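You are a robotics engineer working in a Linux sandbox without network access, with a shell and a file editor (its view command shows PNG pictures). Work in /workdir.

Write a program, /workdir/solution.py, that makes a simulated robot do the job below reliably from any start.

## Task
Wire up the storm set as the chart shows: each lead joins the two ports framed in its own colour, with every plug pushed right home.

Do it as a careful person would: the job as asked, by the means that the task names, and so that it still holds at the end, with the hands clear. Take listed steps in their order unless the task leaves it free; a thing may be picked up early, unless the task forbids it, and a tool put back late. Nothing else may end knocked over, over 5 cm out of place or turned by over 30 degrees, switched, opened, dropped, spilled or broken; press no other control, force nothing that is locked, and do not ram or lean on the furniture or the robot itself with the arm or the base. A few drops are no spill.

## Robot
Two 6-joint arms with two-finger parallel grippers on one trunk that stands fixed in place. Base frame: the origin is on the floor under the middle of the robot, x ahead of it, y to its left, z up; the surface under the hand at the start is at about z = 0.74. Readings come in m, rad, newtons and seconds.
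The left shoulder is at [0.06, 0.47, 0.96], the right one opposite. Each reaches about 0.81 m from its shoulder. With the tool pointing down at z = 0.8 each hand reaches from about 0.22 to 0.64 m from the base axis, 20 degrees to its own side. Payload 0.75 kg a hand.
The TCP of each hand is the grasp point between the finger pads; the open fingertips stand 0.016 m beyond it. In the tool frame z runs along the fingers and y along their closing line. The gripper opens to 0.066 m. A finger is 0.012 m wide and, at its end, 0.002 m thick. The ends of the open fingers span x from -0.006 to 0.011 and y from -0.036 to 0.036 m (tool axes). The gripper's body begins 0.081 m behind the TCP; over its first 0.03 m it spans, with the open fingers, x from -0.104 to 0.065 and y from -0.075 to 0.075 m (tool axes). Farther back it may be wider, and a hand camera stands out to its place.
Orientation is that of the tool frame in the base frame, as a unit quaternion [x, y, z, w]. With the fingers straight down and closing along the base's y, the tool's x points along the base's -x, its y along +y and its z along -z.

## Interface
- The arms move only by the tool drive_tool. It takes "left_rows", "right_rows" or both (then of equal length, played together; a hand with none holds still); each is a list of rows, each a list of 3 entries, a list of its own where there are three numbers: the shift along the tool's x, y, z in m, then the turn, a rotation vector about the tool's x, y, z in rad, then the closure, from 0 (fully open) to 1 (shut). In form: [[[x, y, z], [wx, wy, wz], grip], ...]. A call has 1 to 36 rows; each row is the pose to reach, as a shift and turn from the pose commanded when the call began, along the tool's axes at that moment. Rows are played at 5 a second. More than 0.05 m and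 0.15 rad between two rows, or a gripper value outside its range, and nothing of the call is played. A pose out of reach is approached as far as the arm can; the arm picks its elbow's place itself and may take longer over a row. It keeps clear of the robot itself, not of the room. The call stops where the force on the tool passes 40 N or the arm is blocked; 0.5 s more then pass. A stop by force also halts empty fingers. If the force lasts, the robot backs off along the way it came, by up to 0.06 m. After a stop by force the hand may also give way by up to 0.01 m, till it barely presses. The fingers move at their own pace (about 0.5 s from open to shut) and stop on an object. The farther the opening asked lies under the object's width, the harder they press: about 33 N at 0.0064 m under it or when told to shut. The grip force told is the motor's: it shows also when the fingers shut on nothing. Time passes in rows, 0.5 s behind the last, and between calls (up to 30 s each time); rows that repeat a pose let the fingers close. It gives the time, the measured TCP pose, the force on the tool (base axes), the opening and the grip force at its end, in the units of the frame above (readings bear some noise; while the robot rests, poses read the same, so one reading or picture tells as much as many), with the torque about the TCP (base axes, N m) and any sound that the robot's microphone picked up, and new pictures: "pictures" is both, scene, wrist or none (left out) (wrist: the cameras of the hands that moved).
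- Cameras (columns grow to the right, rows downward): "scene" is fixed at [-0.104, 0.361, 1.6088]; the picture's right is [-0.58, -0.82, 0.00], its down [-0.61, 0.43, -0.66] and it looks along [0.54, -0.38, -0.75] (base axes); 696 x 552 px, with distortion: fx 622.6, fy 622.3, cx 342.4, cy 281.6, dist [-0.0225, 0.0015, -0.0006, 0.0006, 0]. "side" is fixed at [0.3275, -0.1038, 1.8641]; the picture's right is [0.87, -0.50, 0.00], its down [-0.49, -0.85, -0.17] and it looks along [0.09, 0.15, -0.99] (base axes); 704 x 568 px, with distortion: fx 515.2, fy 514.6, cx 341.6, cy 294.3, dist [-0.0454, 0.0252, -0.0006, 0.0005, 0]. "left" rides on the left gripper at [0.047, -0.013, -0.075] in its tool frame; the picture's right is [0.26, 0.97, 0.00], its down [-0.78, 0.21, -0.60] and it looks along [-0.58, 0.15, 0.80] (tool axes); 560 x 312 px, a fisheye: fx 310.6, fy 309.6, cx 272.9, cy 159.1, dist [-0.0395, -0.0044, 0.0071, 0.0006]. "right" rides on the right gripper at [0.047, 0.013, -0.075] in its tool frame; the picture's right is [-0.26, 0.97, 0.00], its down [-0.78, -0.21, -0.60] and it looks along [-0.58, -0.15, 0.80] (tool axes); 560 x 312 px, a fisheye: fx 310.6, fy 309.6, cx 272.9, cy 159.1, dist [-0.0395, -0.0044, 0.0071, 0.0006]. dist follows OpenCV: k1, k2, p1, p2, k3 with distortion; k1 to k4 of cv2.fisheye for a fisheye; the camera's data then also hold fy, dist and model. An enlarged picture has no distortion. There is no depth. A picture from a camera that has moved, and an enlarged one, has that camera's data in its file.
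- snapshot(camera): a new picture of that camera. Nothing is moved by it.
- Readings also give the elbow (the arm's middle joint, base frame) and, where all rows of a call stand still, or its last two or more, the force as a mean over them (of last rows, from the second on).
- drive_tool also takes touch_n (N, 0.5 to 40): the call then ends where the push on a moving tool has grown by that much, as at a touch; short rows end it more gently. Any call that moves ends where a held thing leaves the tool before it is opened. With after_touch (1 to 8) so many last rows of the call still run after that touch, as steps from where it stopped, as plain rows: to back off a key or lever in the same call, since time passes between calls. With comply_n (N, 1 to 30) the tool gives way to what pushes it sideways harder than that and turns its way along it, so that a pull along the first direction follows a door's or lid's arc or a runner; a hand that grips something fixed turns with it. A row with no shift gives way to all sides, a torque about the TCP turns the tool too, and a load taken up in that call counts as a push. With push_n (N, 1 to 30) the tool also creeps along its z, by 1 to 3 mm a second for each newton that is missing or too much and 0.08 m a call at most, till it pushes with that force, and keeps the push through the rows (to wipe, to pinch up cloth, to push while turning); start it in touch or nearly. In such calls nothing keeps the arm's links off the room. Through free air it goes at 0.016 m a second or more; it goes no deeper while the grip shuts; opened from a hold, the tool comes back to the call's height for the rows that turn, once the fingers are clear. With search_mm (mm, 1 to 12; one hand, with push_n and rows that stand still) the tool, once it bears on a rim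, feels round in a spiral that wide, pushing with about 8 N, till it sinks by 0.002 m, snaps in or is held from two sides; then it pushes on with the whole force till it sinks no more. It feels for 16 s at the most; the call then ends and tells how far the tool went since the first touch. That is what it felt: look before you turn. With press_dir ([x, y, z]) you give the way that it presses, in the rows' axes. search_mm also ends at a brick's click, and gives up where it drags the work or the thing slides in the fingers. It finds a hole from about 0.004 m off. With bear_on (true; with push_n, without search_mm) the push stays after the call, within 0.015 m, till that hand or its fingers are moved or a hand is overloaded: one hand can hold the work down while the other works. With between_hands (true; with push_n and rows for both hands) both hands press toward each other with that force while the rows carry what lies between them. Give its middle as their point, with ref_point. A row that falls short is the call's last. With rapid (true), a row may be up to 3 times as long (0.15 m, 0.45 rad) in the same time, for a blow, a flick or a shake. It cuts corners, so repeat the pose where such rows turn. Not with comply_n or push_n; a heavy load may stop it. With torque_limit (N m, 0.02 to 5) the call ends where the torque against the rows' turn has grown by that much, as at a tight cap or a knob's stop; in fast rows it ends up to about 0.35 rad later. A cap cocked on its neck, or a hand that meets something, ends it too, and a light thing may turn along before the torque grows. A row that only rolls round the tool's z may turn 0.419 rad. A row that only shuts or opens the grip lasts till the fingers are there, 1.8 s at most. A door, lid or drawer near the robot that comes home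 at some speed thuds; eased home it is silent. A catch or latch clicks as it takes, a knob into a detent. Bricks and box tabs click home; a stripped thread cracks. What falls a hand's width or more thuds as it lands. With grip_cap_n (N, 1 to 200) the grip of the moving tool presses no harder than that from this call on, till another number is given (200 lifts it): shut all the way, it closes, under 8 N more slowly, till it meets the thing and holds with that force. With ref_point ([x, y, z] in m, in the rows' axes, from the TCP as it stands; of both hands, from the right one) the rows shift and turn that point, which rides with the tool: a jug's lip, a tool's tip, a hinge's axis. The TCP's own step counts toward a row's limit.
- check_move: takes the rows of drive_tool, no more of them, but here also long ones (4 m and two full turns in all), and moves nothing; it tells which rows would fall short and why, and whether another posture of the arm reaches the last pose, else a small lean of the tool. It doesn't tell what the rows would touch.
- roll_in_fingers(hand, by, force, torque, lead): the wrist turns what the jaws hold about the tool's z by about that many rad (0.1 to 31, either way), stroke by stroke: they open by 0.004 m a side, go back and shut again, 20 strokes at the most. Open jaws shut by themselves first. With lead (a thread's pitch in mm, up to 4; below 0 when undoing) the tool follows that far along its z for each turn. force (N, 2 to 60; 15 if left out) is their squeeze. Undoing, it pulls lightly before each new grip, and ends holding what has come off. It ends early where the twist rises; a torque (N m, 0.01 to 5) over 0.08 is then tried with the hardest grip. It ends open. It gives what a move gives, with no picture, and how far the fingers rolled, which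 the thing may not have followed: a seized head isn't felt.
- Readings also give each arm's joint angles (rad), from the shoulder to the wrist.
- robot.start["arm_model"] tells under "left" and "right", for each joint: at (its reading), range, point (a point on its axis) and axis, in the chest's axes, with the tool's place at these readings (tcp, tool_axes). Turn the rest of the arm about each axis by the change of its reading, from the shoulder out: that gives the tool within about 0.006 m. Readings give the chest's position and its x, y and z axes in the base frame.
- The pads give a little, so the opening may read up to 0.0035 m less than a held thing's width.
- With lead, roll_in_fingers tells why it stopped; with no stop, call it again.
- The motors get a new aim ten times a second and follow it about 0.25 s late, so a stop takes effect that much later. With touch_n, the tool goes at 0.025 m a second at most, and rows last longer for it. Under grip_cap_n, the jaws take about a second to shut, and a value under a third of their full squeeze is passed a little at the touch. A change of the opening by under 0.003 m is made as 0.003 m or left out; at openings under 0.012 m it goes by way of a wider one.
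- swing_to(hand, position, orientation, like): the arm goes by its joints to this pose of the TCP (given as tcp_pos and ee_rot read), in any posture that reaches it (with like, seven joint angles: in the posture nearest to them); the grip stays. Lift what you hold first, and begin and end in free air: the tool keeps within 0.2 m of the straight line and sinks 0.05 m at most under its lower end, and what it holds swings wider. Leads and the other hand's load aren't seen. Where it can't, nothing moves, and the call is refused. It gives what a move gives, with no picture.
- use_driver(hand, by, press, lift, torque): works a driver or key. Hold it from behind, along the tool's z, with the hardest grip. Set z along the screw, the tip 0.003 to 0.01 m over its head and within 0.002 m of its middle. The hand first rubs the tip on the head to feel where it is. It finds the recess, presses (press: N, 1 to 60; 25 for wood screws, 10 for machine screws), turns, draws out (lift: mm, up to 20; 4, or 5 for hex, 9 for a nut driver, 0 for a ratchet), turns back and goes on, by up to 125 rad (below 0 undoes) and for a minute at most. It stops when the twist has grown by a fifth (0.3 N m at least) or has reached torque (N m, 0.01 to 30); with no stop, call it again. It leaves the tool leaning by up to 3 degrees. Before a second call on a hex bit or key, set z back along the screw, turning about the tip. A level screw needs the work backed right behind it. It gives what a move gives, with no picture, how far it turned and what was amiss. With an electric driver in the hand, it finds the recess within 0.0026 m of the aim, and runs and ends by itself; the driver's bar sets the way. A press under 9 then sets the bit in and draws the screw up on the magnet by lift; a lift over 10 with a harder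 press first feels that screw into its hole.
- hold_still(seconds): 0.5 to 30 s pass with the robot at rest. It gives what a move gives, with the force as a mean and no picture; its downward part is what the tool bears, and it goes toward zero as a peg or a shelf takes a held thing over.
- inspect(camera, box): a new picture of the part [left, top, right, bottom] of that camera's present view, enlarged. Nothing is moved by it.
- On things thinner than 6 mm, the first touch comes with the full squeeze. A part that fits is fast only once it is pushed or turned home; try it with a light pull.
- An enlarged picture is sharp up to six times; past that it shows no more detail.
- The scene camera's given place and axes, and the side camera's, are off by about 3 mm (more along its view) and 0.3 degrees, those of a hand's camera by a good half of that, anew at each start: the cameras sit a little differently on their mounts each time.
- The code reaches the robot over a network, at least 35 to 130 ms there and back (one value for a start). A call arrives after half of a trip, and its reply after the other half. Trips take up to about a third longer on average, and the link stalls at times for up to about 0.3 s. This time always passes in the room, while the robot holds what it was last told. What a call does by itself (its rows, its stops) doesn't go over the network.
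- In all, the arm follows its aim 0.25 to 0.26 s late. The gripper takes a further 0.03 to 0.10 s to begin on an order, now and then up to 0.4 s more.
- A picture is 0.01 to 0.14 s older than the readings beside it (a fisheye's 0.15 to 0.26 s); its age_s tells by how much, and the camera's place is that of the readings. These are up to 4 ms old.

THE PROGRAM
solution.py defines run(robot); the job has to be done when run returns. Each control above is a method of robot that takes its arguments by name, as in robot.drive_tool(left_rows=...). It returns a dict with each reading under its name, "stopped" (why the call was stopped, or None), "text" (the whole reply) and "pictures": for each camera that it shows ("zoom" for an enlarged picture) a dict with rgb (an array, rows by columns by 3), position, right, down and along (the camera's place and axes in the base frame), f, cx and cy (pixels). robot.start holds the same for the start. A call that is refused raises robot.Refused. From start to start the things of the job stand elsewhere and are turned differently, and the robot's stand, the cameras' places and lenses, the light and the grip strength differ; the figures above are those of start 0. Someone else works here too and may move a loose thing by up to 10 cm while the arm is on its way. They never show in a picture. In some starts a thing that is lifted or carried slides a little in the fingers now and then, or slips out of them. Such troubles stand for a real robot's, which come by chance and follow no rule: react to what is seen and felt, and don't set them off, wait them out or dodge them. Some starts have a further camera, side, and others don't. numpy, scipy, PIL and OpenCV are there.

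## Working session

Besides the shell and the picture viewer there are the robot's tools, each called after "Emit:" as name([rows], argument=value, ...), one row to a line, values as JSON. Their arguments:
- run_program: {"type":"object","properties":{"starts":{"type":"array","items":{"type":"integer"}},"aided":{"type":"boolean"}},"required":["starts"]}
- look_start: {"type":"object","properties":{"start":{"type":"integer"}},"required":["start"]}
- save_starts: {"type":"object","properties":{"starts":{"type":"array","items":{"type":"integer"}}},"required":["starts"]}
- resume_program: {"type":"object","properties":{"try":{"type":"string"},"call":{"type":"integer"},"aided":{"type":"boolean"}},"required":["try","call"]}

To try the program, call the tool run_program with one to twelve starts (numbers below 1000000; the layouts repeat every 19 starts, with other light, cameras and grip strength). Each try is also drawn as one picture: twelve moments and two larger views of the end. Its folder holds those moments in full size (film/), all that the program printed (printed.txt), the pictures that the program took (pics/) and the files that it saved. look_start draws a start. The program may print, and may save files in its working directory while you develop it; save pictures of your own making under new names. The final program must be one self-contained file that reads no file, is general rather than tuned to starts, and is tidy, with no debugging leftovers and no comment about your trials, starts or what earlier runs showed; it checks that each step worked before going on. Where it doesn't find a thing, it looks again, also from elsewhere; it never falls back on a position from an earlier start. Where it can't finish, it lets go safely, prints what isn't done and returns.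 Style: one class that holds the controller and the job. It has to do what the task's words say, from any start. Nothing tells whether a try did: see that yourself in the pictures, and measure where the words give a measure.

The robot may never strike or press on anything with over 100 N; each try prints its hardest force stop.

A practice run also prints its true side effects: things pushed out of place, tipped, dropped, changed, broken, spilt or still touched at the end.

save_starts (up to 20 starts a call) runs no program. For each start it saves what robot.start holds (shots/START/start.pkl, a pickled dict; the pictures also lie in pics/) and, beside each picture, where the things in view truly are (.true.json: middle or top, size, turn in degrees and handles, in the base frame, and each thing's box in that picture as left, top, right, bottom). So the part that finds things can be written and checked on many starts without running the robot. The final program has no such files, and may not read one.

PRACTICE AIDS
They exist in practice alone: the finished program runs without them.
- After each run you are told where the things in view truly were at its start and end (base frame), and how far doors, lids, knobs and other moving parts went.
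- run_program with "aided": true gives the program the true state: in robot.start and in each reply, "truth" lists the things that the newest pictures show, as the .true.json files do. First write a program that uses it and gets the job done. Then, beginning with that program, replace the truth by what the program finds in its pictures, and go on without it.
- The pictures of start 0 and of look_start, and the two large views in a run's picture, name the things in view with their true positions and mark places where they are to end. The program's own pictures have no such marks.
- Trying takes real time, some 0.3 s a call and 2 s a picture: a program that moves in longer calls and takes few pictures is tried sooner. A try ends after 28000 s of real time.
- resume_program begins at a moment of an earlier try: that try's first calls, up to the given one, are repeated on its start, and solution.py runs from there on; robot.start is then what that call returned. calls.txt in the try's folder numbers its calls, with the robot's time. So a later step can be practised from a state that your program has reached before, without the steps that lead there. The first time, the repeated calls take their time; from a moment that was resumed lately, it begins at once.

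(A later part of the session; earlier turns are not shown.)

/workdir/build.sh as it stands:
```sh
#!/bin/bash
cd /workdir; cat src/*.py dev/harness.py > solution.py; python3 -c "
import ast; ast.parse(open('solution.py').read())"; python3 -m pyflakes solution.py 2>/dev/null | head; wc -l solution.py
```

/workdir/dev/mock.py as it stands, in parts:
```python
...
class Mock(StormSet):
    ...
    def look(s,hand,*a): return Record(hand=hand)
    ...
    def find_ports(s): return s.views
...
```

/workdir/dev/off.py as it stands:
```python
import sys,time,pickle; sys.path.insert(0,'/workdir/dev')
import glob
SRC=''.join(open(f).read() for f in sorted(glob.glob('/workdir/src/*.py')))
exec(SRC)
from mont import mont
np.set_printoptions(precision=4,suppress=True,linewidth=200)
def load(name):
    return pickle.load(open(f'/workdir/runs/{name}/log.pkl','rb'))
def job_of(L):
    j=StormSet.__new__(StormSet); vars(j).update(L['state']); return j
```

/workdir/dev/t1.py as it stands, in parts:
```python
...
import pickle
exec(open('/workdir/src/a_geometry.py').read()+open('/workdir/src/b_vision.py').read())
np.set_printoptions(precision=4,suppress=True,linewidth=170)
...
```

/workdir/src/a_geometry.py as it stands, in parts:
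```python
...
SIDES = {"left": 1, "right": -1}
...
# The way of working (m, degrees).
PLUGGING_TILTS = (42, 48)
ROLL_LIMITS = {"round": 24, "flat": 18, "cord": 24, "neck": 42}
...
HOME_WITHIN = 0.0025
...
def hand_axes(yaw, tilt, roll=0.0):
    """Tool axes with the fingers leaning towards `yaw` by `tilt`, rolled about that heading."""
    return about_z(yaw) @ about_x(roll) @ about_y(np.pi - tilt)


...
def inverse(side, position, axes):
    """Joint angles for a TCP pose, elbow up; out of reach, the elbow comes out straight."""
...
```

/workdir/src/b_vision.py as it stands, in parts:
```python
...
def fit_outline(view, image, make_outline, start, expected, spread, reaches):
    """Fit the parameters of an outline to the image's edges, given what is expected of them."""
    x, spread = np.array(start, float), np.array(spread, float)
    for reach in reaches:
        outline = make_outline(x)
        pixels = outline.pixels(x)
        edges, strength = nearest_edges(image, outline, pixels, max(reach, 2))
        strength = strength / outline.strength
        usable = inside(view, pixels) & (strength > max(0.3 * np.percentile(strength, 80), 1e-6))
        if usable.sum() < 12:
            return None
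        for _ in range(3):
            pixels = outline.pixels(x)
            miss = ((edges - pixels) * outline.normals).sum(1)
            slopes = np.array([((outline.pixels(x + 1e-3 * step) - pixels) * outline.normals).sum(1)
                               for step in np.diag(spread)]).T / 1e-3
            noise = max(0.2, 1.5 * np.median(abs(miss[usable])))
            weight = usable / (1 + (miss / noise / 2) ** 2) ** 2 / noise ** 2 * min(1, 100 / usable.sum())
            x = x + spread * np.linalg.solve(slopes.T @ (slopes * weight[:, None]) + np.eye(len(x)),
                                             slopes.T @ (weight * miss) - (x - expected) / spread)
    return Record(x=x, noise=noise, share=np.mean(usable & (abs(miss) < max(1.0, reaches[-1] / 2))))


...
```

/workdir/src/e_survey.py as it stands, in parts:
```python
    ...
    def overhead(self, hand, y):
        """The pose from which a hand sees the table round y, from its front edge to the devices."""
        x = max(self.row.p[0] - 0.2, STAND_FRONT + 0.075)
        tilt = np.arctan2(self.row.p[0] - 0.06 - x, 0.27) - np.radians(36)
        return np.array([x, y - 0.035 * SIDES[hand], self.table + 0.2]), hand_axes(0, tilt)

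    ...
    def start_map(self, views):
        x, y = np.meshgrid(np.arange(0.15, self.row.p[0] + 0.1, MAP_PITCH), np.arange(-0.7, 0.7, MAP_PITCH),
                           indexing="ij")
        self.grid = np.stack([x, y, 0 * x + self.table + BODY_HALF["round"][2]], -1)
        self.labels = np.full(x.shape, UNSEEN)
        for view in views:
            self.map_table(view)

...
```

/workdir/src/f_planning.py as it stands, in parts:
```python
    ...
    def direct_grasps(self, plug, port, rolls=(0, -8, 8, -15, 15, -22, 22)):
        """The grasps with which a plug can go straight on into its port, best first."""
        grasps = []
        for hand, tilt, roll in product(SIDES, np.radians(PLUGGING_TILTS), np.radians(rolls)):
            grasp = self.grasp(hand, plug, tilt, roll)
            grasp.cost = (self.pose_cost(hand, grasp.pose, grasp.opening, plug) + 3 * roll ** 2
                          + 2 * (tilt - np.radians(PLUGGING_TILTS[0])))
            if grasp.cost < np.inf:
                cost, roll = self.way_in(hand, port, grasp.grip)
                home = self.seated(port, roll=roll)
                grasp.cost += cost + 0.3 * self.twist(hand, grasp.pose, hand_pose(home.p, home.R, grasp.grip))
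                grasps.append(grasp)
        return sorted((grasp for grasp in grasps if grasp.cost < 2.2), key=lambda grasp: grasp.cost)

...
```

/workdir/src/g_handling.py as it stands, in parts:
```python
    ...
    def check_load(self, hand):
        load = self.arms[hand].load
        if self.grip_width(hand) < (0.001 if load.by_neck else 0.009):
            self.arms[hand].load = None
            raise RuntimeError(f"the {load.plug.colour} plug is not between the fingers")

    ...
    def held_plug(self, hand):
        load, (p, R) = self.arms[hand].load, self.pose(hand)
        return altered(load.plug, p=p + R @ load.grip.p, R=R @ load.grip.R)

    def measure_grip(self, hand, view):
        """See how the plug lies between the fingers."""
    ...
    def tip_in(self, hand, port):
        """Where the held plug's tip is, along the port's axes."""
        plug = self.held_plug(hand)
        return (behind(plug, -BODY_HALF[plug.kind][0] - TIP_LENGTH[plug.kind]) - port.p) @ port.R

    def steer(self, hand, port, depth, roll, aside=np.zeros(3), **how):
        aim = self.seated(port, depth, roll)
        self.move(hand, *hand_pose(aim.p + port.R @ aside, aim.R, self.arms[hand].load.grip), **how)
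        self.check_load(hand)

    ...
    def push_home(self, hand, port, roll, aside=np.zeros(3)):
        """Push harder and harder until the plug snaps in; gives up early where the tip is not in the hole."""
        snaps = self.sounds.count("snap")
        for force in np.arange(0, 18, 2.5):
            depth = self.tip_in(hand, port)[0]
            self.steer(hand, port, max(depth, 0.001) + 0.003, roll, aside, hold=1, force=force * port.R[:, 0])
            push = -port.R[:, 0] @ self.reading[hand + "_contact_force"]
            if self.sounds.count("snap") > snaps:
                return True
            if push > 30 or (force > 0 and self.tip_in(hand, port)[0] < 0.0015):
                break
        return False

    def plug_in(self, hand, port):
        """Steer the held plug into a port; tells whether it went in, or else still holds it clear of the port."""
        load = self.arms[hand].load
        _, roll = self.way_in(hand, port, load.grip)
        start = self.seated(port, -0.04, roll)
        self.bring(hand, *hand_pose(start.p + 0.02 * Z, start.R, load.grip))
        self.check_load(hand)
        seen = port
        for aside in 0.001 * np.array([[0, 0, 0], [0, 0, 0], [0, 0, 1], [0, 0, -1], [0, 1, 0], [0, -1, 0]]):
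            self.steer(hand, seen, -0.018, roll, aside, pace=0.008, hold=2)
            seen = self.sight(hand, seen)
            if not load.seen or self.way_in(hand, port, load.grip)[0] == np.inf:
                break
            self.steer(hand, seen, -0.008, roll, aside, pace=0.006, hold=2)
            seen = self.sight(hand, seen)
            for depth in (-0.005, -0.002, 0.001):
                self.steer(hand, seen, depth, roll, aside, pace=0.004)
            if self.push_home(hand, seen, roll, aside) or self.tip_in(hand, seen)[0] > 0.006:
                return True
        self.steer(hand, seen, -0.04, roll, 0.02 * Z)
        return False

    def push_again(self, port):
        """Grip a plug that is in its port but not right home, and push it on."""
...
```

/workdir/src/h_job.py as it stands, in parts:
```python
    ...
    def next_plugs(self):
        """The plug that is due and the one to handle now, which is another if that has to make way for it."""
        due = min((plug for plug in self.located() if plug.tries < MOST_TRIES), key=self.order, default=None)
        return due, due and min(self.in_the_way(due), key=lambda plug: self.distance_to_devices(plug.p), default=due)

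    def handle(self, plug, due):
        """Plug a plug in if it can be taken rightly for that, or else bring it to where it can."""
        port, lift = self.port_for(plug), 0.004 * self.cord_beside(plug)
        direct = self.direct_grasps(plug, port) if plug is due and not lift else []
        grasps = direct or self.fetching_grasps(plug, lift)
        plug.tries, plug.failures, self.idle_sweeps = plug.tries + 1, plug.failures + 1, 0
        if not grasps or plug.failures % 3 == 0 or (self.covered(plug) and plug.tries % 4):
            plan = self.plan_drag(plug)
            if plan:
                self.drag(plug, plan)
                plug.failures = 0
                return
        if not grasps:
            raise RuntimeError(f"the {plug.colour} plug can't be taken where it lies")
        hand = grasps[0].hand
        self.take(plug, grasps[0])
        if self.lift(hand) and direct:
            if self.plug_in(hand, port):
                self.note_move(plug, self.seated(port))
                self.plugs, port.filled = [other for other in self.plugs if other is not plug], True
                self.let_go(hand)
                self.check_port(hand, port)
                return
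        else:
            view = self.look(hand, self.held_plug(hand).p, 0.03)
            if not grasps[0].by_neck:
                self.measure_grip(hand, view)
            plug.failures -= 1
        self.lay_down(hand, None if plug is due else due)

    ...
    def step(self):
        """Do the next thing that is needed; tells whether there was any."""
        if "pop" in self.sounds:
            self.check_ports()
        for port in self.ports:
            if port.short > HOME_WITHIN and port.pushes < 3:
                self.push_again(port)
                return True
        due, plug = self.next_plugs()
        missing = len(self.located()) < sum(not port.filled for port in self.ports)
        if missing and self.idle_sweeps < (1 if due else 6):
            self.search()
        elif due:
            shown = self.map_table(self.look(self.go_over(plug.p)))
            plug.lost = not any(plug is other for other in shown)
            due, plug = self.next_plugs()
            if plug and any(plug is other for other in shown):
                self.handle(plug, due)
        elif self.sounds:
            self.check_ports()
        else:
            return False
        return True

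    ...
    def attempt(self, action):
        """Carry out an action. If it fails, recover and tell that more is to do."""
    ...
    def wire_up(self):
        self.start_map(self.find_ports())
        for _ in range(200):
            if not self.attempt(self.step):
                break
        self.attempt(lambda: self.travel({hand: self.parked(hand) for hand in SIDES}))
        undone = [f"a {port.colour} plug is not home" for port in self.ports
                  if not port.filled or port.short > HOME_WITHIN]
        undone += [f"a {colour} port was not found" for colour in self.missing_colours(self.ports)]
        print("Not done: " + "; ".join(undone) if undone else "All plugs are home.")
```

```bash
cd /workdir && cp -r src src_014 && python3 - <<'EOF'
import re
def sub(f,a,b):
    s=open(f).read(); assert s.count(a)==1,(f,a,s.count(a)); open(f,'w').write(s.replace(a,b))
sub('src/a_geometry.py','PLUGGING_TILTS = (42, 48)','PLUGGING_TILTS = (45, 42, 48)')
sub('src/f_planning.py','+ 2 * (tilt - np.radians(PLUGGING_TILTS[0])))','+ 2 * abs(tilt - np.radians(PLUGGING_TILTS[0])))')
sub('src/e_survey.py','''        return np.array([x, y - 0.035 * SIDES[hand], self.table + 0.2]), hand_axes(0, tilt)''',
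'''        return np.array([x, SIDES[hand] * max(SIDES[hand] * y - 0.035, 0.01), self.table + 0.2]), hand_axes(0, tilt)''')
sub('src/g_handling.py','(0.001 if load.by_neck else 0.009)','(0.0005 if load.by_neck else 0.009)')
sub('src/g_handling.py','''        """Push harder and harder until the plug snaps in; gives up early where the tip is not in the hole."""
        snaps = self.sounds.count("snap")
        for force in np.arange(0, 18, 2.5):
            depth = self.tip_in(hand, port)[0]
            self.steer(hand, port, max(depth, 0.001) + 0.003, roll, aside, hold=1, force=force * port.R[:, 0])
            push = -port.R[:, 0] @ self.reading[hand + "_contact_force"]
            if self.sounds.count("snap") > snaps:
                return True
            if push > 30 or (force > 0 and self.tip_in(hand, port)[0] < 0.0015):
                break
        return False
''','''        """Push harder and harder until the plug snaps in, then up to its stop; gives up early on the hole's rim."""
        def push_on(way, force):
            depth = max(self.tip_in(hand, port)[0], 0.001) + way
            self.steer(hand, port, depth, roll, aside, hold=1, force=force * port.R[:, 0])
            return -port.R[:, 0] @ self.reading[hand + "_contact_force"]

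        snaps = self.sounds.count("snap")
        for force in np.arange(0, 18, 2.5):
            push = push_on(0.003, force)
            if self.sounds.count("snap") > snaps:
                push_on(0.002, force)
                return True
            if push > 30 or (force > 0 and self.tip_in(hand, port)[0] < 0.0015):
                break
        return False
''')
sub('src/g_handling.py','''        """Steer the held plug into a port; tells whether it went in, or else still holds it clear of the port."""
''','''        """Steer the held plug into a port; tells whether it snapped in, or else still holds it clear of the port.

        One that goes deep in and yet won't snap may have a cord over its tip, which laying it down sheds.
        """
''')
sub('src/g_handling.py','''        seen = port
        for aside''','''        seen, jammed = port, False
        for aside''')
sub('src/g_handling.py','''            if not load.seen or self.way_in''','''            if jammed or not load.seen or self.way_in''')
sub('src/g_handling.py','''            if self.push_home(hand, seen, roll, aside) or self.tip_in(hand, seen)[0] > 0.006:
                return True
''','''            if self.push_home(hand, seen, roll, aside):
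                return True
            jammed = self.tip_in(hand, seen)[0] > 0.006
''')
sub('src/h_job.py','''            view = self.look(hand, self.held_plug(hand).p, 0.03)
            if not grasps[0].by_neck:
                self.measure_grip(hand, view)
''','''            if not grasps[0].by_neck:
                self.measure_grip(hand, self.look(hand, self.held_plug(hand).p, 0.03))
''')
sub('src/h_job.py','''        for port in self.ports:
            if port.short > HOME_WITHIN and port.pushes < 3:
                self.push_again(port)
                return True
        due, plug = self.next_plugs()
''','''        due, plug = self.next_plugs()
        for port in self.ports:
            if port.short > HOME_WITHIN and port.pushes < (1 if due else 3):
                self.push_again(port)
                return True
''')
sub('src/h_job.py','''        self.start_map(self.find_ports())
        for _ in range(200):
''','''        for _ in range(3):
            if not self.attempt(lambda: self.start_map(self.find_ports())):
                break
        else:
            print("Not done: the ports could not be surveyed, so no lead is plugged in.")
            return
        for _ in range(200):
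''')
EOF
cat dev/mock.py; grep -h "take .* t4[0-9]" runs/01[34]_start*/notes.txt | awk '{print $4}' | sort | uniq -c
cat > /tmp/t.py <<'EOF'
exec(open('/workdir/dev/off.py').read())
for r in ['014_start16','014_start12','014_start18','014_start4']:
    L=load(r); j=job_of(L)
    print(r,j.row.p[0],[ (h,np.round(inverse(SIDES[h],*j.overhead(h,0.0))[2],2)) for h in SIDES])
EOF
python3 /tmp/t.py
```

```text
exec(open('/workdir/dev/off.py').read())
import copy
class Robot:
    class Refused(Exception): pass
    def __init__(s,job): s.job=job; s.cmd={h:job.read_pose(h) for h in SIDES}; s.r=dict(job.reading); s.t=0; s.minstand=1
    def reply(s):
        for h,(p,R) in s.cmd.items():
            side=SIDES[h]; q=inverse(side,p,R); q=q+joint_lag(side,q)[0]; p,R=forward(side,q)
            s.r[h+'_tcp_pos']=p.tolist(); s.r[h+'_ee_rot']=Rotation.from_matrix(R).as_quat().tolist(); s.r[h+'_contact_force']=[0,0,0]
        s.r.update(stopped=None,text='',heard=None,time_s=s.t); return dict(s.r)
    def swing_to(s,hand,position,orientation,like): s.cmd[hand]=(np.array(position),Rotation.from_quat(orientation).as_matrix()); s.t+=1; return s.reply()
    def drive_tool(s,**k):
        for key,rows in k.items():
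            h=key[:-5]; p,R=s.cmd[h]
            for a,b,g in rows:
                s.cmd[h]=(p+R@a,R@turn(b)); s.minstand=min(s.minstand,distance_to_stand(hand_points(0.03)@s.cmd[h][1].T+s.cmd[h][0]).min())
            s.r[h+'_gripper_width']=(1-g)*FULL_OPENING if g<1 else s.job.width
        s.t+=0.5+0.2*len(rows); return s.reply()
nm=lambda p:p.colour[0]+p.kind[0]
class Mock(StormSet):
    def follow(s,paths,hold=0,force=None):
        StormSet.follow(s,paths,hold,force)
        for h,path in paths.items():
            p,R=forward(SIDES[h],path[-1]-s.arms[h].errors[:6]); s.reading[h+'_tcp_pos']=p.tolist(); s.reading[h+'_ee_rot']=Rotation.from_matrix(R).as_quat().tolist(); s.arms[h].bias*=0
    def look(s,hand,*a): return Record(hand=hand)
    def map_table(s,v):
        if hasattr(v,'rgb'): return StormSet.map_table(s,v)
        return [p for p in s.plugs if abs(p.p[1]-s.pose(v.hand)[0][1])<0.15]
    def look_closely(s,hand,plug): s.width=2*BODY_HALF[plug.kind][1]-0.001; return altered(plug,p=np.r_[plug.p[:2],s.table+0.007])
    def measure_grip(s,hand,v): s.arms[hand].load.seen=True
    def sight(s,hand,port): s.arms[hand].load.seen=True; return port
    def push_home(s,*a): s.sounds.append('snap'); s.out.append('IN'); return True
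    def check_port(s,*a): pass
    def erase(s,plug): s.labels[(s.labels==COLOURS.index(plug.colour))&(length(s.grid-plug.p)<0.12)]=BARE
    def take(s,plug,g): StormSet.take(s,plug,g); s.out.append('(%s t%.0f r%.0f%s)'%(g.hand[0],np.degrees(g.style[0]),np.degrees(g.roll),' NECK' if g.by_neck else '')); s.erase(plug)
    def drag(s,plug,plan): s.width=0.004; s.out.append('DRAG%s'%(plan.shift[:2]*1e3).round()); s.erase(plug); StormSet.drag(s,plug,plan)
    def lay_down(s,hand,w=None): p=s.arms[hand].load.plug; StormSet.lay_down(s,hand,w); s.out.append('->d%.0f'%(s.distance_to_row(p.p)*1e3))
    def handle(s,plug,due): s.out.append(' '+nm(plug)+('' if plug is due else '/'+nm(due))+'%.0f'%(s.distance_to_devices(plug.p)*1e3)+('C' if s.covered(plug) else '')); StormSet.handle(s,plug,due)
    def find_ports(s): return s.views
for r in sys.argv[1:]:
    L=load(r); j=Mock.__new__(Mock); vars(j).update(L['state']); vars(j).pop('clutter',0); j.plugs=[]; j.spans={}; j.sounds=[]; j.idle_sweeps=0; j.out=[]
    for p in j.ports: p.filled=False; p.short=0; p.pushes=0
    for a in j.arms.values(): a.load=None
    if len(j.ports)<10 or any(p.kind is None for p in j.ports): print(r,'ports',len(j.ports)); continue
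    j.views=[j.placed(v) for v in L['views'] if v.tag in('sweep','<listcomp>')][:8]
    j.robot=Robot(j); t=time.time(); j.wire_up(); print(r[4:],'cpu %.0f t%.0f stand %.3f'%(time.time()-t,j.robot.t,j.robot.minstand),''.join(j.out))
    271 t42
      4 t48
014_start16 0.5260490851047706 [('left', np.float64(0.83)), ('right', np.float64(0.83))]
014_start12 0.4694572606809237 [('left', np.float64(1.07)), ('right', np.float64(1.07))]
014_start18 0.5200311601654204 [('left', np.float64(0.86)), ('right', np.float64(0.86))]
014_start4 0.47193048758593026 [('left', np.float64(1.06)), ('right', np.float64(1.06))]
```

```bash
cd /workdir && (timeout 550 python3 dev/mock.py 014_start16 014_start12 > /tmp/m1.txt 2>&1 &  timeout 550 python3 dev/mock.py 013_start0 013_start5 > /tmp/m2.txt 2>&1; wait); cat /tmp/m1.txt /tmp/m2.txt
```

```text
All plugs are home.
start16 cpu 10 t319 stand 0.031  yr79(l t45 r-8)IN yr77(l t45 r8)IN rr164(l t45 r0)IN rr115(l t45 r0)IN bf/wf101(l t0 r0)->d138 wf40(r t15 r-24 NECK)->d138 bf138(l t45 r0)IN wf138(l t45 r-8)IN wr82(r t0 r6)->d115 wr115(r t45 r0)IN br40(r t42 r22)IN gf180(r t45 r8)IN gr199(r t45 r-8)IN
All plugs are home.
start12 cpu 6 t331 stand 0.025  yr130(l t0 r6)->d87 yr87(l t45 r0)IN yr51(l t15 r18)->d113 yr113(l t45 r0)IN wf75(r t45 r-15)IN bf128(r t45 r0)IN wr45(r t-15 r24)->d93 wr93(r t45 r0)IN br84(r t45 r0)IN rr163(l t45 r0)IN rr114(l t45 r8)IN gf209(r t45 r15)IN gr212(r t45 r-15)IN
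All plugs are home.
start0 cpu 16 t364 stand -0.004  yr48(l t-15 r-24)->d98 yr98(l t45 r0)IN yr42(l t0 r24)->d100 yr100(l t45 r0)IN rr180(l t45 r8)IN rr208(l t45 r0)IN wf/bf95(r t15 r0)->d126 bf29(r t15 r-30 NECK)->d198 wf126(l t45 r-8)IN bf198(l t42 r0)IN gf168(r t45 r0)IN wr40(r t-15 r30 NECK)->d128 wr128(r t45 r0)IN br70(r t45 r15)IN gr153(r t45 r0)IN
All plugs are home.
start5 cpu 9 t374 stand 0.008  wf54(r t0 r-18)->d100 wf100(r t45 r8)IN yr94(l t45 r0)IN bf140(r t45 r8)IN wr59(r t-15 r18)->d86 wr86(r t45 r0)IN br128(r t45 r-8)IN gf208(l t0 r12)->d126 gf126(r t45 r0)IN gr191(r t42 r-22)IN yr/rr96(l t0 r0)->d138 rr172(l t45 r-8)IN rr/yr163(l t0 r6)->d164 yr138(l t45 r0)IN rr164(l t42 r8)IN
```

```bash
cd /workdir && ./build.sh && python3 -c "import ast;ast.parse(open('solution.py').read())"
```

```text
1665 solution.py
```

Emit:
run_program(starts=[19,20,22,24,26,29,32,35,21,25,36,30], aided=true)

```text
start 19: the program ran to its end; ended at 582 s after 423 calls; force stops 0; side effects: none; picture: runs/015_start19/film.png
truly, at the start (base frame, m): yellow lead middle [0.476, 0.256, 0.743]; yellow round plug middle [0.474, 0.404, 0.747], turned 1.0 degrees; yellow round plug middle [0.478, 0.108, 0.747], turned -179.0 degrees; red lead middle [0.326, 0.181, 0.743]; red round plug middle [0.343, 0.328, 0.747], turned -6.0 degrees; red round plug middle [0.31, 0.033, 0.747], turned 174.0 degrees; white lead middle [0.47, -0.193, 0.744]; white flat plug middle [0.428, -0.022, 0.747], turned 10.0 degrees; white round plug middle [0.497, -0.367, 0.747], turned 180.0 degrees; blue lead middle [0.467, -0.168, 0.743]; blue flat plug middle [0.494, 0.016, 0.747], turned -5.0 degrees; blue round plug middle [0.443, -0.352, 0.747], turned 178.0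 degrees; green lead middle [0.356, -0.196, 0.743]; green flat plug middle [0.354, 0.007, 0.747], turned 0.0 degrees; green round plug middle [0.357, -0.399, 0.747], turned -180.0 degrees
truly, at the end (base frame, m): yellow lead middle [0.433, 0.352, 0.769]; yellow round plug middle [0.511, 0.415, 0.78], turned -90.0 degrees; yellow round plug middle [0.511, 0.302, 0.78], turned -90.0 degrees; red lead middle [0.432, 0.193, 0.768]; red round plug middle [0.511, 0.248, 0.78], turned -90.0 degrees; red round plug middle [0.511, 0.155, 0.78], turned -90.0 degrees; white lead middle [0.43, -0.01, 0.767]; white flat plug middle [0.511, 0.095, 0.78], turned -90.0 degrees; white round plug middle [0.511, -0.11, 0.78], turned -90.0 degrees; blue lead middle [0.441, -0.089, 0.762]; blue flat plug middle [0.511, 0.045, 0.78], turned -90.0 degrees; blue round plug middle [0.511, -0.215, 0.78], turned -90.0 degrees; green lead middle [0.45, -0.165, 0.771]; green flat plug middle [0.51, -0.005, 0.78], turned -90.0 degrees; green round plug middle [0.51, -0.325, 0.78], turned -90.0 degrees
All plugs are home.

start 20: the program ran to its end; ended at 521 s after 397 calls; force stops 0; side effects: none; picture: runs/015_start20/film.png
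truly, at the start (base frame, m): yellow lead middle [0.422, 0.192, 0.743]; yellow round plug middle [0.43, 0.34, 0.747], turned -3.0 degrees; yellow round plug middle [0.415, 0.044, 0.747], turned 177.0 degrees; red lead middle [0.296, 0.156, 0.743]; red round plug middle [0.319, 0.303, 0.747], turned -9.0 degrees; red round plug middle [0.272, 0.01, 0.747], turned 171.0 degrees; white lead middle [0.431, -0.242, 0.743]; white flat plug middle [0.433, -0.067, 0.747], turned -1.0 degrees; white round plug middle [0.43, -0.418, 0.747], turned 179.0 degrees; blue lead middle [0.378, -0.193, 0.744]; blue flat plug middle [0.358, -0.01, 0.747], turned 9.0 degrees; blue round plug middle [0.444, -0.353, 0.747], turned -135.0 degrees; green lead middle [0.355, -0.3, 0.744]; green flat plug middle [0.311, -0.104, 0.747], turned 17.0 degrees; green round plug middle [0.379, -0.501, 0.747], turned -170.0 degrees; wiring chart middle [0.706, -0.059, 0.928], turned -79.0 degrees
truly, at the end (base frame, m): yellow lead middle [0.383, 0.302, 0.77]; yellow round plug middle [0.461, 0.365, 0.78], turned -90.0 degrees; yellow round plug middle [0.461, 0.252, 0.78], turned -90.0 degrees; red lead middle [0.381, 0.142, 0.769]; red round plug middle [0.461, 0.198, 0.78], turned -90.0 degrees; red round plug middle [0.461, 0.105, 0.78], turned -90.0 degrees; white lead middle [0.384, -0.063, 0.758]; white flat plug middle [0.46, 0.045, 0.78], turned -90.0 degrees; white round plug middle [0.461, -0.16, 0.78], turned -89.0 degrees; blue lead middle [0.388, -0.138, 0.765]; blue flat plug middle [0.46, -0.005, 0.78], turned -90.0 degrees; blue round plug middle [0.461, -0.265, 0.78], turned -90.0 degrees; green lead middle [0.399, -0.214, 0.769]; green flat plug middle [0.46, -0.055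, 0.78], turned -90.0 degrees; green round plug middle [0.461, -0.375, 0.78], turned -90.0 degrees
All plugs are home.

start 22: the program ran to its end; ended at 487 s after 356 calls; force stops 0; side effects: none; picture: runs/015_start22/film.png
truly, at the start (base frame, m): yellow lead middle [0.403, 0.311, 0.743]; yellow round plug middle [0.378, 0.457, 0.747], turned 10.0 degrees; yellow round plug middle [0.428, 0.165, 0.747], turned -170.0 degrees; red lead middle [0.272, 0.296, 0.743]; red round plug middle [0.282, 0.444, 0.747], turned -4.0 degrees; red round plug middle [0.262, 0.148, 0.747], turned 176.0 degrees; white lead middle [0.423, -0.121, 0.743]; white flat plug middle [0.436, 0.054, 0.747], turned -4.0 degrees; white round plug middle [0.411, -0.296, 0.747], turned 176.0 degrees; blue lead middle [0.362, -0.088, 0.743]; blue flat plug middle [0.356, 0.1, 0.747], turned 2.0 degrees; blue round plug middle [0.367, -0.276, 0.747], turned -178.0 degrees; green lead middle [0.339, -0.206, 0.743]; green flat plug middle [0.284, -0.011, 0.747], turned 16.0 degrees; green round plug middle [0.395, -0.401, 0.747], turned -164.0 degrees
truly, at the end (base frame, m): yellow lead middle [0.383, 0.402, 0.769]; yellow round plug middle [0.461, 0.465, 0.78], turned -90.0 degrees; yellow round plug middle [0.461, 0.352, 0.78], turned -90.0 degrees; red lead middle [0.381, 0.243, 0.768]; red round plug middle [0.461, 0.298, 0.78], turned -90.0 degrees; red round plug middle [0.461, 0.205, 0.78], turned -90.0 degrees; white lead middle [0.383, 0.036, 0.763]; white flat plug middle [0.46, 0.145, 0.78], turned -89.0 degrees; white round plug middle [0.461, -0.06, 0.78], turned -90.0 degrees; blue lead middle [0.387, -0.037, 0.766]; blue flat plug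 middle [0.46, 0.095, 0.78], turned -90.0 degrees; blue round plug middle [0.461, -0.165, 0.78], turned -90.0 degrees; green lead middle [0.399, -0.114, 0.772]; green flat plug middle [0.46, 0.045, 0.78], turned -90.0 degrees; green round plug middle [0.461, -0.275, 0.78], turned -90.0 degrees
All plugs are home.

start 24: the program ran to its end; ended at 522 s after 376 calls; force stops 0; side effects: none; picture: runs/015_start24/film.png
truly, at the start (base frame, m): yellow lead middle [0.328, 0.163, 0.743]; yellow round plug middle [0.329, 0.311, 0.747], turned 0.0 degrees; yellow round plug middle [0.327, 0.015, 0.747], turned 180.0 degrees; red lead middle [0.25, 0.117, 0.743]; red round plug middle [0.248, 0.265, 0.747], turned 1.0 degrees; red round plug middle [0.252, -0.032, 0.747], turned -179.0 degrees; white lead middle [0.358, -0.336, 0.743]; white flat plug middle [0.371, -0.161, 0.747], turned -4.0 degrees; white round plug middle [0.345, -0.511, 0.747], turned 176.0 degrees; blue lead middle [0.279, -0.318, 0.743]; blue flat plug middle [0.283, -0.13, 0.747], turned -1.0 degrees; blue round plug middle [0.275, -0.506, 0.747], turned 179.0 degrees; green lead middle [0.224, -0.25, 0.743]; green flat plug middle [0.217, -0.047, 0.747], turned 2.0 degrees; green round plug middle [0.231, -0.453, 0.747], turned -178.0 degrees; wiring chart middle [0.68, -0.05, 0.928], turned -94.0 degrees
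truly, at the end (base frame, m): yellow lead middle [0.334, 0.217, 0.767]; yellow round plug middle [0.411, 0.265, 0.78], turned -90.0 degrees; yellow round plug middle [0.411, 0.152, 0.78], turned -90.0 degrees; red lead middle [0.331, 0.043, 0.769]; red round plug middle [0.411, 0.098, 0.78], turned -90.0 degrees; red round plug middle [0.411, 0.005, 0.78], turned -90.0 degrees; white lead middle [0.333, -0.163, 0.76]; white flat plug middle [0.41, -0.055, 0.78], turned -90.0 degrees; white round plug middle [0.411, -0.26, 0.78], turned -90.0 degrees; blue lead middle [0.337, -0.237, 0.766]; blue flat plug middle [0.41, -0.105, 0.78], turned -90.0 degrees; blue round plug middle [0.411, -0.365, 0.78], turned -90.0 degrees; green lead middle [0.349, -0.314, 0.773]; green flat plug middle [0.411, -0.155, 0.78], turned -90.0 degrees; green round plug middle [0.411, -0.475, 0.78], turned -90.0 degrees
All plugs are home.

start 26: the program ran to its end; ended at 534 s after 388 calls; force stops 0; side effects: none; picture: runs/015_start26/film.png
truly, at the start (base frame, m): yellow lead middle [0.458, 0.34, 0.744]; yellow round plug middle [0.512, 0.475, 0.747], turned -19.0 degrees; yellow round plug middle [0.428, 0.194, 0.747], turned 164.0 degrees; red lead middle [0.341, 0.288, 0.743]; red round plug middle [0.354, 0.436, 0.747], turned -5.0 degrees; red round plug middle [0.328, 0.14, 0.747], turned 175.0 degrees; white lead middle [0.435, -0.102, 0.743]; white flat plug middle [0.427, 0.073, 0.747], turned 3.0 degrees; white round plug middle [0.444, -0.278, 0.747], turned -177.0 degrees; blue lead middle [0.345, -0.206, 0.743]; blue flat plug middle [0.343, -0.018, 0.747], turned 0.0 degrees; blue round plug middle [0.346, -0.395, 0.747], turned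 -180.0 degrees; green lead middle [0.389, -0.27, 0.743]; green flat plug middle [0.406, -0.068, 0.747], turned -5.0 degrees; green round plug middle [0.372, -0.473, 0.747], turned 175.0 degrees; wiring chart middle [0.727, 0.07, 0.928], turned -102.0 degrees
truly, at the end (base frame, m): yellow lead middle [0.385, 0.321, 0.772]; yellow round plug middle [0.461, 0.365, 0.78], turned -90.0 degrees; yellow round plug middle [0.461, 0.252, 0.78], turned -90.0 degrees; red lead middle [0.381, 0.144, 0.767]; red round plug middle [0.461, 0.198, 0.78], turned -90.0 degrees; red round plug middle [0.461, 0.105, 0.78], turned -90.0 degrees; white lead middle [0.383, -0.063, 0.76]; white flat plug middle [0.46, 0.045, 0.78], turned -90.0 degrees; white round plug middle [0.461, -0.16, 0.78], turned -90.0 degrees; blue lead middle [0.387, -0.137, 0.766]; blue flat plug middle [0.46, -0.005, 0.78], turned -89.0 degrees; blue round plug middle [0.461, -0.265, 0.78], turned -90.0 degrees; green lead middle [0.399, -0.215, 0.77]; green flat plug middle [0.46, -0.056, 0.78], turned -89.0 degrees; green round plug middle [0.461, -0.375, 0.78], turned -90.0 degrees
All plugs are home.

start 29: the program ran to its end; ended at 572 s after 427 calls; force stops 0; side effects: none; picture: runs/015_start29/film.png
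truly, at the start (base frame, m): yellow lead middle [0.424, 0.293, 0.744]; yellow round plug middle [0.438, 0.441, 0.747], turned -2.0 degrees; yellow round plug middle [0.428, 0.145, 0.747], turned 178.0 degrees; red lead middle [0.391, 0.196, 0.743]; red round plug middle [0.439, 0.336, 0.747], turned -19.0 degrees; red round plug middle [0.343, 0.056, 0.747], turned 161.0 degrees; white lead middle [0.403, -0.178, 0.743]; white flat plug middle [0.423, -0.004, 0.747], turned -7.0 degrees; white round plug middle [0.383, -0.353, 0.747], turned 175.0 degrees; blue lead middle [0.365, -0.213, 0.743]; blue flat plug middle [0.333, -0.03, 0.747], turned 17.0 degrees; blue round plug middle [0.372, -0.401, 0.747], turned -177.0 degrees; green lead middle [0.308, -0.289, 0.743]; green flat plug middle [0.292, -0.088, 0.747], turned -1.0 degrees; green round plug middle [0.33, -0.49, 0.747], turned -170.0 degrees; wiring chart middle [0.688, -0.085, 0.928], turned -83.0 degrees
truly, at the end (base frame, m): yellow lead middle [0.382, 0.305, 0.77]; yellow round plug middle [0.461, 0.365, 0.78], turned -91.0 degrees; yellow round plug middle [0.461, 0.252, 0.78], turned -90.0 degrees; red lead middle [0.381, 0.143, 0.768]; red round plug middle [0.461, 0.198, 0.78], turned -90.0 degrees; red round plug middle [0.461, 0.105, 0.78], turned -89.0 degrees; white lead middle [0.383, -0.063, 0.761]; white flat plug middle [0.46, 0.045, 0.78], turned -90.0 degrees; white round plug middle [0.461, -0.16, 0.78], turned -90.0 degrees; blue lead middle [0.387, -0.137, 0.766]; blue flat plug middle [0.46, -0.005, 0.78], turned -90.0 degrees; blue round plug middle [0.461, -0.265, 0.78], turned -90.0 degrees; green lead middle [0.399, -0.214, 0.772]; green flat plug middle [0.46, -0.055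, 0.78], turned -90.0 degrees; green round plug middle [0.461, -0.375, 0.78], turned -90.0 degrees
Setback: a pose was out of reach
All plugs are home.

start 32: the program ran to its end; ended at 506 s after 366 calls; force stops 0; side effects: none; picture: runs/015_start32/film.png
truly, at the start (base frame, m): yellow lead middle [0.379, 0.212, 0.743]; yellow round plug middle [0.414, 0.356, 0.747], turned -14.0 degrees; yellow round plug middle [0.344, 0.068, 0.747], turned 166.0 degrees; red lead middle [0.305, 0.107, 0.743]; red round plug middle [0.333, 0.252, 0.747], turned -11.0 degrees; red round plug middle [0.276, -0.039, 0.747], turned 169.0 degrees; white lead middle [0.446, -0.319, 0.743]; white flat plug middle [0.448, -0.144, 0.747], turned -1.0 degrees; white round plug middle [0.444, -0.495, 0.747], turned 179.0 degrees; blue lead middle [0.409, -0.192, 0.743]; blue flat plug middle [0.414, -0.004, 0.747], turned -2.0 degrees; blue round plug middle [0.403, -0.38, 0.747], turned 178.0 degrees; green lead middle [0.29, -0.32, 0.743]; green flat plug middle [0.277, -0.117, 0.747], turned 3.0 degrees; green round plug middle [0.302, -0.523, 0.747], turned -177.0 degrees; wiring chart middle [0.744, -0.061, 0.928], turned -105.0 degrees
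truly, at the end (base frame, m): yellow lead middle [0.383, 0.252, 0.769]; yellow round plug middle [0.461, 0.315, 0.78], turned -90.0 degrees; yellow round plug middle [0.461, 0.202, 0.78], turned -90.0 degrees; red lead middle [0.381, 0.092, 0.768]; red round plug middle [0.461, 0.148, 0.78], turned -90.0 degrees; red round plug middle [0.461, 0.055, 0.78], turned -90.0 degrees; white lead middle [0.384, -0.114, 0.76]; white flat plug middle [0.46, -0.005, 0.78], turned -90.0 degrees; white round plug middle [0.461, -0.21, 0.78], turned -89.0 degrees; blue lead middle [0.387, -0.187, 0.765]; blue flat plug middle [0.46, -0.055, 0.78], turned -90.0 degrees; blue round plug middle [0.461, -0.315, 0.78], turned -90.0 degrees; green lead middle [0.4, -0.264, 0.772]; green flat plug middle [0.46, -0.105, 0.78], turned -90.0 degrees; green round plug middle [0.461, -0.425, 0.78], turned -90.0 degrees
All plugs are home.

start 35: the program ran to its end; ended at 574 s after 437 calls; force stops 0; side effects: none; picture: runs/015_start35/film.png
truly, at the start (base frame, m): yellow lead middle [0.442, 0.293, 0.743]; yellow round plug middle [0.442, 0.441, 0.747], turned 0.0 degrees; yellow round plug middle [0.443, 0.145, 0.747], turned -180.0 degrees; red lead middle [0.366, 0.349, 0.743]; red round plug middle [0.374, 0.497, 0.747], turned -3.0 degrees; red round plug middle [0.359, 0.201, 0.747], turned 177.0 degrees; white lead middle [0.447, -0.161, 0.744]; white flat plug middle [0.483, 0.009, 0.747], turned -8.0 degrees; white round plug middle [0.418, -0.331, 0.747], turned 178.0 degrees; blue lead middle [0.455, -0.139, 0.743]; blue flat plug middle [0.422, 0.046, 0.747], turned 10.0 degrees; blue round plug middle [0.488, -0.325, 0.747], turned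 -170.0 degrees; green lead middle [0.329, -0.159, 0.743]; green flat plug middle [0.342, 0.044, 0.747], turned -4.0 degrees; green round plug middle [0.315, -0.362, 0.747], turned 176.0 degrees
truly, at the end (base frame, m): yellow lead middle [0.433, 0.352, 0.769]; yellow round plug middle [0.511, 0.415, 0.78], turned -90.0 degrees; yellow round plug middle [0.511, 0.302, 0.78], turned -89.0 degrees; red lead middle [0.431, 0.193, 0.768]; red round plug middle [0.511, 0.248, 0.78], turned -90.0 degrees; red round plug middle [0.511, 0.155, 0.78], turned -90.0 degrees; white lead middle [0.433, -0.014, 0.761]; white flat plug middle [0.51, 0.095, 0.78], turned -89.0 degrees; white round plug middle [0.511, -0.11, 0.78], turned -90.0 degrees; blue lead middle [0.438, -0.088, 0.766]; blue flat plug middle [0.51, 0.045, 0.78], turned -90.0 degrees; blue round plug middle [0.511, -0.215, 0.78], turned -89.0 degrees; green lead middle [0.449, -0.165, 0.772]; green flat plug middle [0.51, -0.005, 0.78], turned -89.0 degrees; green round plug middle [0.511, -0.325, 0.78], turned -90.0 degrees
All plugs are home.

start 21: the program ran to its end; ended at 453 s after 344 calls; force stops 0; side effects: none; picture: runs/015_start21/film.png
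truly, at the start (base frame, m): yellow lead middle [0.352, 0.19, 0.743]; yellow round plug middle [0.392, 0.333, 0.747], turned -15.0 degrees; yellow round plug middle [0.313, 0.047, 0.747], turned 165.0 degrees; red lead middle [0.482, 0.334, 0.743]; red round plug middle [0.508, 0.479, 0.747], turned -10.0 degrees; red round plug middle [0.456, 0.188, 0.747], turned 170.0 degrees; white lead middle [0.469, -0.181, 0.743]; white flat plug middle [0.468, -0.005, 0.747], turned 0.0 degrees; white round plug middle [0.47, -0.356, 0.747], turned -180.0 degrees; blue lead middle [0.415, -0.273, 0.743]; blue flat plug middle [0.365, -0.093, 0.747], turned 18.0 degrees; blue round plug middle [0.457, -0.456, 0.747], turned -167.0 degrees; green lead middle [0.386, -0.222, 0.744]; green flat plug middle [0.418, -0.026, 0.747], turned -1.0 degrees; green round plug middle [0.353, -0.418, 0.747], turned 176.0 degrees
truly, at the end (base frame, m): yellow lead middle [0.433, 0.302, 0.77]; yellow round plug middle [0.511, 0.365, 0.78], turned -90.0 degrees; yellow round plug middle [0.511, 0.252, 0.78], turned -90.0 degrees; red lead middle [0.431, 0.145, 0.765]; red round plug middle [0.511, 0.198, 0.78], turned -90.0 degrees; red round plug middle [0.511, 0.105, 0.78], turned -90.0 degrees; white lead middle [0.433, -0.062, 0.76]; white flat plug middle [0.51, 0.045, 0.78], turned -90.0 degrees; white round plug middle [0.511, -0.16, 0.78], turned -90.0 degrees; blue lead middle [0.437, -0.136, 0.764]; blue flat plug middle [0.51, -0.005, 0.78], turned -90.0 degrees; blue round plug middle [0.511, -0.265, 0.78], turned -90.0 degrees; green lead middle [0.45, -0.214, 0.769]; green flat plug middle [0.51, -0.055, 0.78], turned -90.0 degrees; green round plug middle [0.511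, -0.375, 0.78], turned -90.0 degrees
All plugs are home.

start 25: the program ran to its end; ended at 659 s after 477 calls; force stops 0; side effects: none; picture: runs/015_start25/film.png
truly, at the start (base frame, m): yellow lead middle [0.476, 0.351, 0.743]; yellow round plug middle [0.465, 0.499, 0.747], turned 5.0 degrees; yellow round plug middle [0.488, 0.203, 0.747], turned -176.0 degrees; red lead middle [0.4, 0.306, 0.743]; red round plug middle [0.413, 0.454, 0.747], turned -5.0 degrees; red round plug middle [0.386, 0.159, 0.747], turned 175.0 degrees; white lead middle [0.467, -0.139, 0.743]; white flat plug middle [0.441, 0.035, 0.747], turned 9.0 degrees; white round plug middle [0.493, -0.312, 0.747], turned -171.0 degrees; blue lead middle [0.391, -0.2, 0.743]; blue flat plug middle [0.402, -0.012, 0.747], turned -3.0 degrees; blue round plug middle [0.38, -0.388, 0.747], turned 177.0 degrees; green lead middle [0.319, -0.198, 0.743]; green flat plug middle [0.332, 0.004, 0.747], turned -4.0 degrees; green round plug middle [0.307, -0.401, 0.747], turned 176.0 degrees
truly, at the end (base frame, m): yellow lead middle [0.433, 0.352, 0.769]; yellow round plug middle [0.511, 0.415, 0.78], turned -90.0 degrees; yellow round plug middle [0.511, 0.302, 0.78], turned -90.0 degrees; red lead middle [0.431, 0.194, 0.767]; red round plug middle [0.511, 0.248, 0.78], turned -90.0 degrees; red round plug middle [0.511, 0.155, 0.78], turned -90.0 degrees; white lead middle [0.434, -0.014, 0.761]; white flat plug middle [0.51, 0.095, 0.78], turned -90.0 degrees; white round plug middle [0.511, -0.11, 0.78], turned -89.0 degrees; blue lead middle [0.438, -0.087, 0.767]; blue flat plug middle [0.51, 0.045, 0.78], turned -90.0 degrees; blue round plug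 middle [0.511, -0.215, 0.78], turned -90.0 degrees; green lead middle [0.45, -0.164, 0.767]; green flat plug middle [0.51, -0.005, 0.78], turned -90.0 degrees; green round plug middle [0.511, -0.325, 0.78], turned -90.0 degrees
All plugs are home.

start 36: the program ran to its end; ended at 560 s after 400 calls; force stops 0; side effects: none; picture: runs/015_start36/film.png
truly, at the start (base frame, m): yellow lead middle [0.416, 0.139, 0.743]; yellow round plug middle [0.42, 0.287, 0.747], turned -2.0 degrees; yellow round plug middle [0.412, -0.009, 0.747], turned 178.0 degrees; red lead middle [0.356, 0.326, 0.743]; red round plug middle [0.371, 0.473, 0.747], turned -6.0 degrees; red round plug middle [0.341, 0.178, 0.747], turned 174.0 degrees; white lead middle [0.492, -0.085, 0.744]; white flat plug middle [0.497, 0.09, 0.747], turned 2.0 degrees; white round plug middle [0.47, -0.26, 0.748], turned 169.0 degrees; blue lead middle [0.486, -0.158, 0.744]; blue flat plug middle [0.465, 0.028, 0.747], turned 10.0 degrees; blue round plug middle [0.492, -0.345, 0.747], turned 180.0 degrees; green lead middle [0.335, -0.149, 0.743]; green flat plug middle [0.31, 0.053, 0.747], turned 7.0 degrees; green round plug middle [0.36, -0.35, 0.747], turned -173.0 degrees
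truly, at the end (base frame, m): yellow lead middle [0.433, 0.352, 0.77]; yellow round plug middle [0.511, 0.415, 0.78], turned -90.0 degrees; yellow round plug middle [0.511, 0.302, 0.78], turned -90.0 degrees; red lead middle [0.432, 0.193, 0.768]; red round plug middle [0.511, 0.248, 0.78], turned -90.0 degrees; red round plug middle [0.511, 0.155, 0.78], turned -90.0 degrees; white lead middle [0.432, -0.014, 0.766]; white flat plug middle [0.51, 0.095, 0.78], turned -90.0 degrees; white round plug middle [0.511, -0.11, 0.78], turned -89.0 degrees; blue lead middle [0.438, -0.087, 0.764]; blue flat plug middle [0.51, 0.045, 0.78], turned -90.0 degrees; blue round plug middle [0.511, -0.215, 0.78], turned -90.0 degrees; green lead middle [0.449, -0.164, 0.771]; green flat plug middle [0.51, -0.005, 0.78], turned -90.0 degrees; green round plug middle [0.511, -0.325, 0.78], turned -90.0 degrees
Setback: the white cord is not between the fingers
All plugs are home.

start 30: the program ran to its end; ended at 583 s after 420 calls; force stops 0; side effects: none; picture: runs/015_start30/film.png
truly, at the start (base frame, m): yellow lead middle [0.384, 0.29, 0.743]; yellow round plug middle [0.437, 0.427, 0.747], turned -17.0 degrees; yellow round plug middle [0.34, 0.151, 0.747], turned 169.0 degrees; red lead middle [0.395, 0.34, 0.744]; red round plug middle [0.361, 0.484, 0.747], turned 12.0 degrees; red round plug middle [0.426, 0.195, 0.747], turned -169.0 degrees; white lead middle [0.43, -0.102, 0.743]; white flat plug middle [0.448, 0.074, 0.747], turned -7.0 degrees; white round plug middle [0.42, -0.278, 0.747], turned 177.0 degrees; blue lead middle [0.449, -0.29, 0.743]; blue flat plug middle [0.453, -0.104, 0.747], turned 2.0 degrees; blue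 round plug middle [0.443, -0.477, 0.747], turned 179.0 degrees; green lead middle [0.343, -0.213, 0.743]; green flat plug middle [0.356, -0.01, 0.747], turned -4.0 degrees; green round plug middle [0.329, -0.416, 0.747], turned 176.0 degrees; wiring chart middle [0.709, -0.072, 0.928], turned -106.0 degrees
truly, at the end (base frame, m): yellow lead middle [0.383, 0.301, 0.769]; yellow round plug middle [0.461, 0.365, 0.78], turned -90.0 degrees; yellow round plug middle [0.461, 0.252, 0.78], turned -90.0 degrees; red lead middle [0.381, 0.144, 0.767]; red round plug middle [0.461, 0.198, 0.78], turned -90.0 degrees; red round plug middle [0.461, 0.105, 0.78], turned -90.0 degrees; white lead middle [0.384, -0.052, 0.764]; white flat plug middle [0.46, 0.045, 0.78], turned 90.0 degrees; white round plug middle [0.461, -0.16, 0.78], turned 90.0 degrees; blue lead middle [0.387, -0.137, 0.764]; blue flat plug middle [0.46, -0.005, 0.78], turned -90.0 degrees; green lead middle [0.399, -0.214, 0.772]; green flat plug middle [0.46, -0.056, 0.78], turned -90.0 degrees; green round plug middle [0.461, -0.375, 0.78], turned -90.0 degrees
All plugs are home.
```

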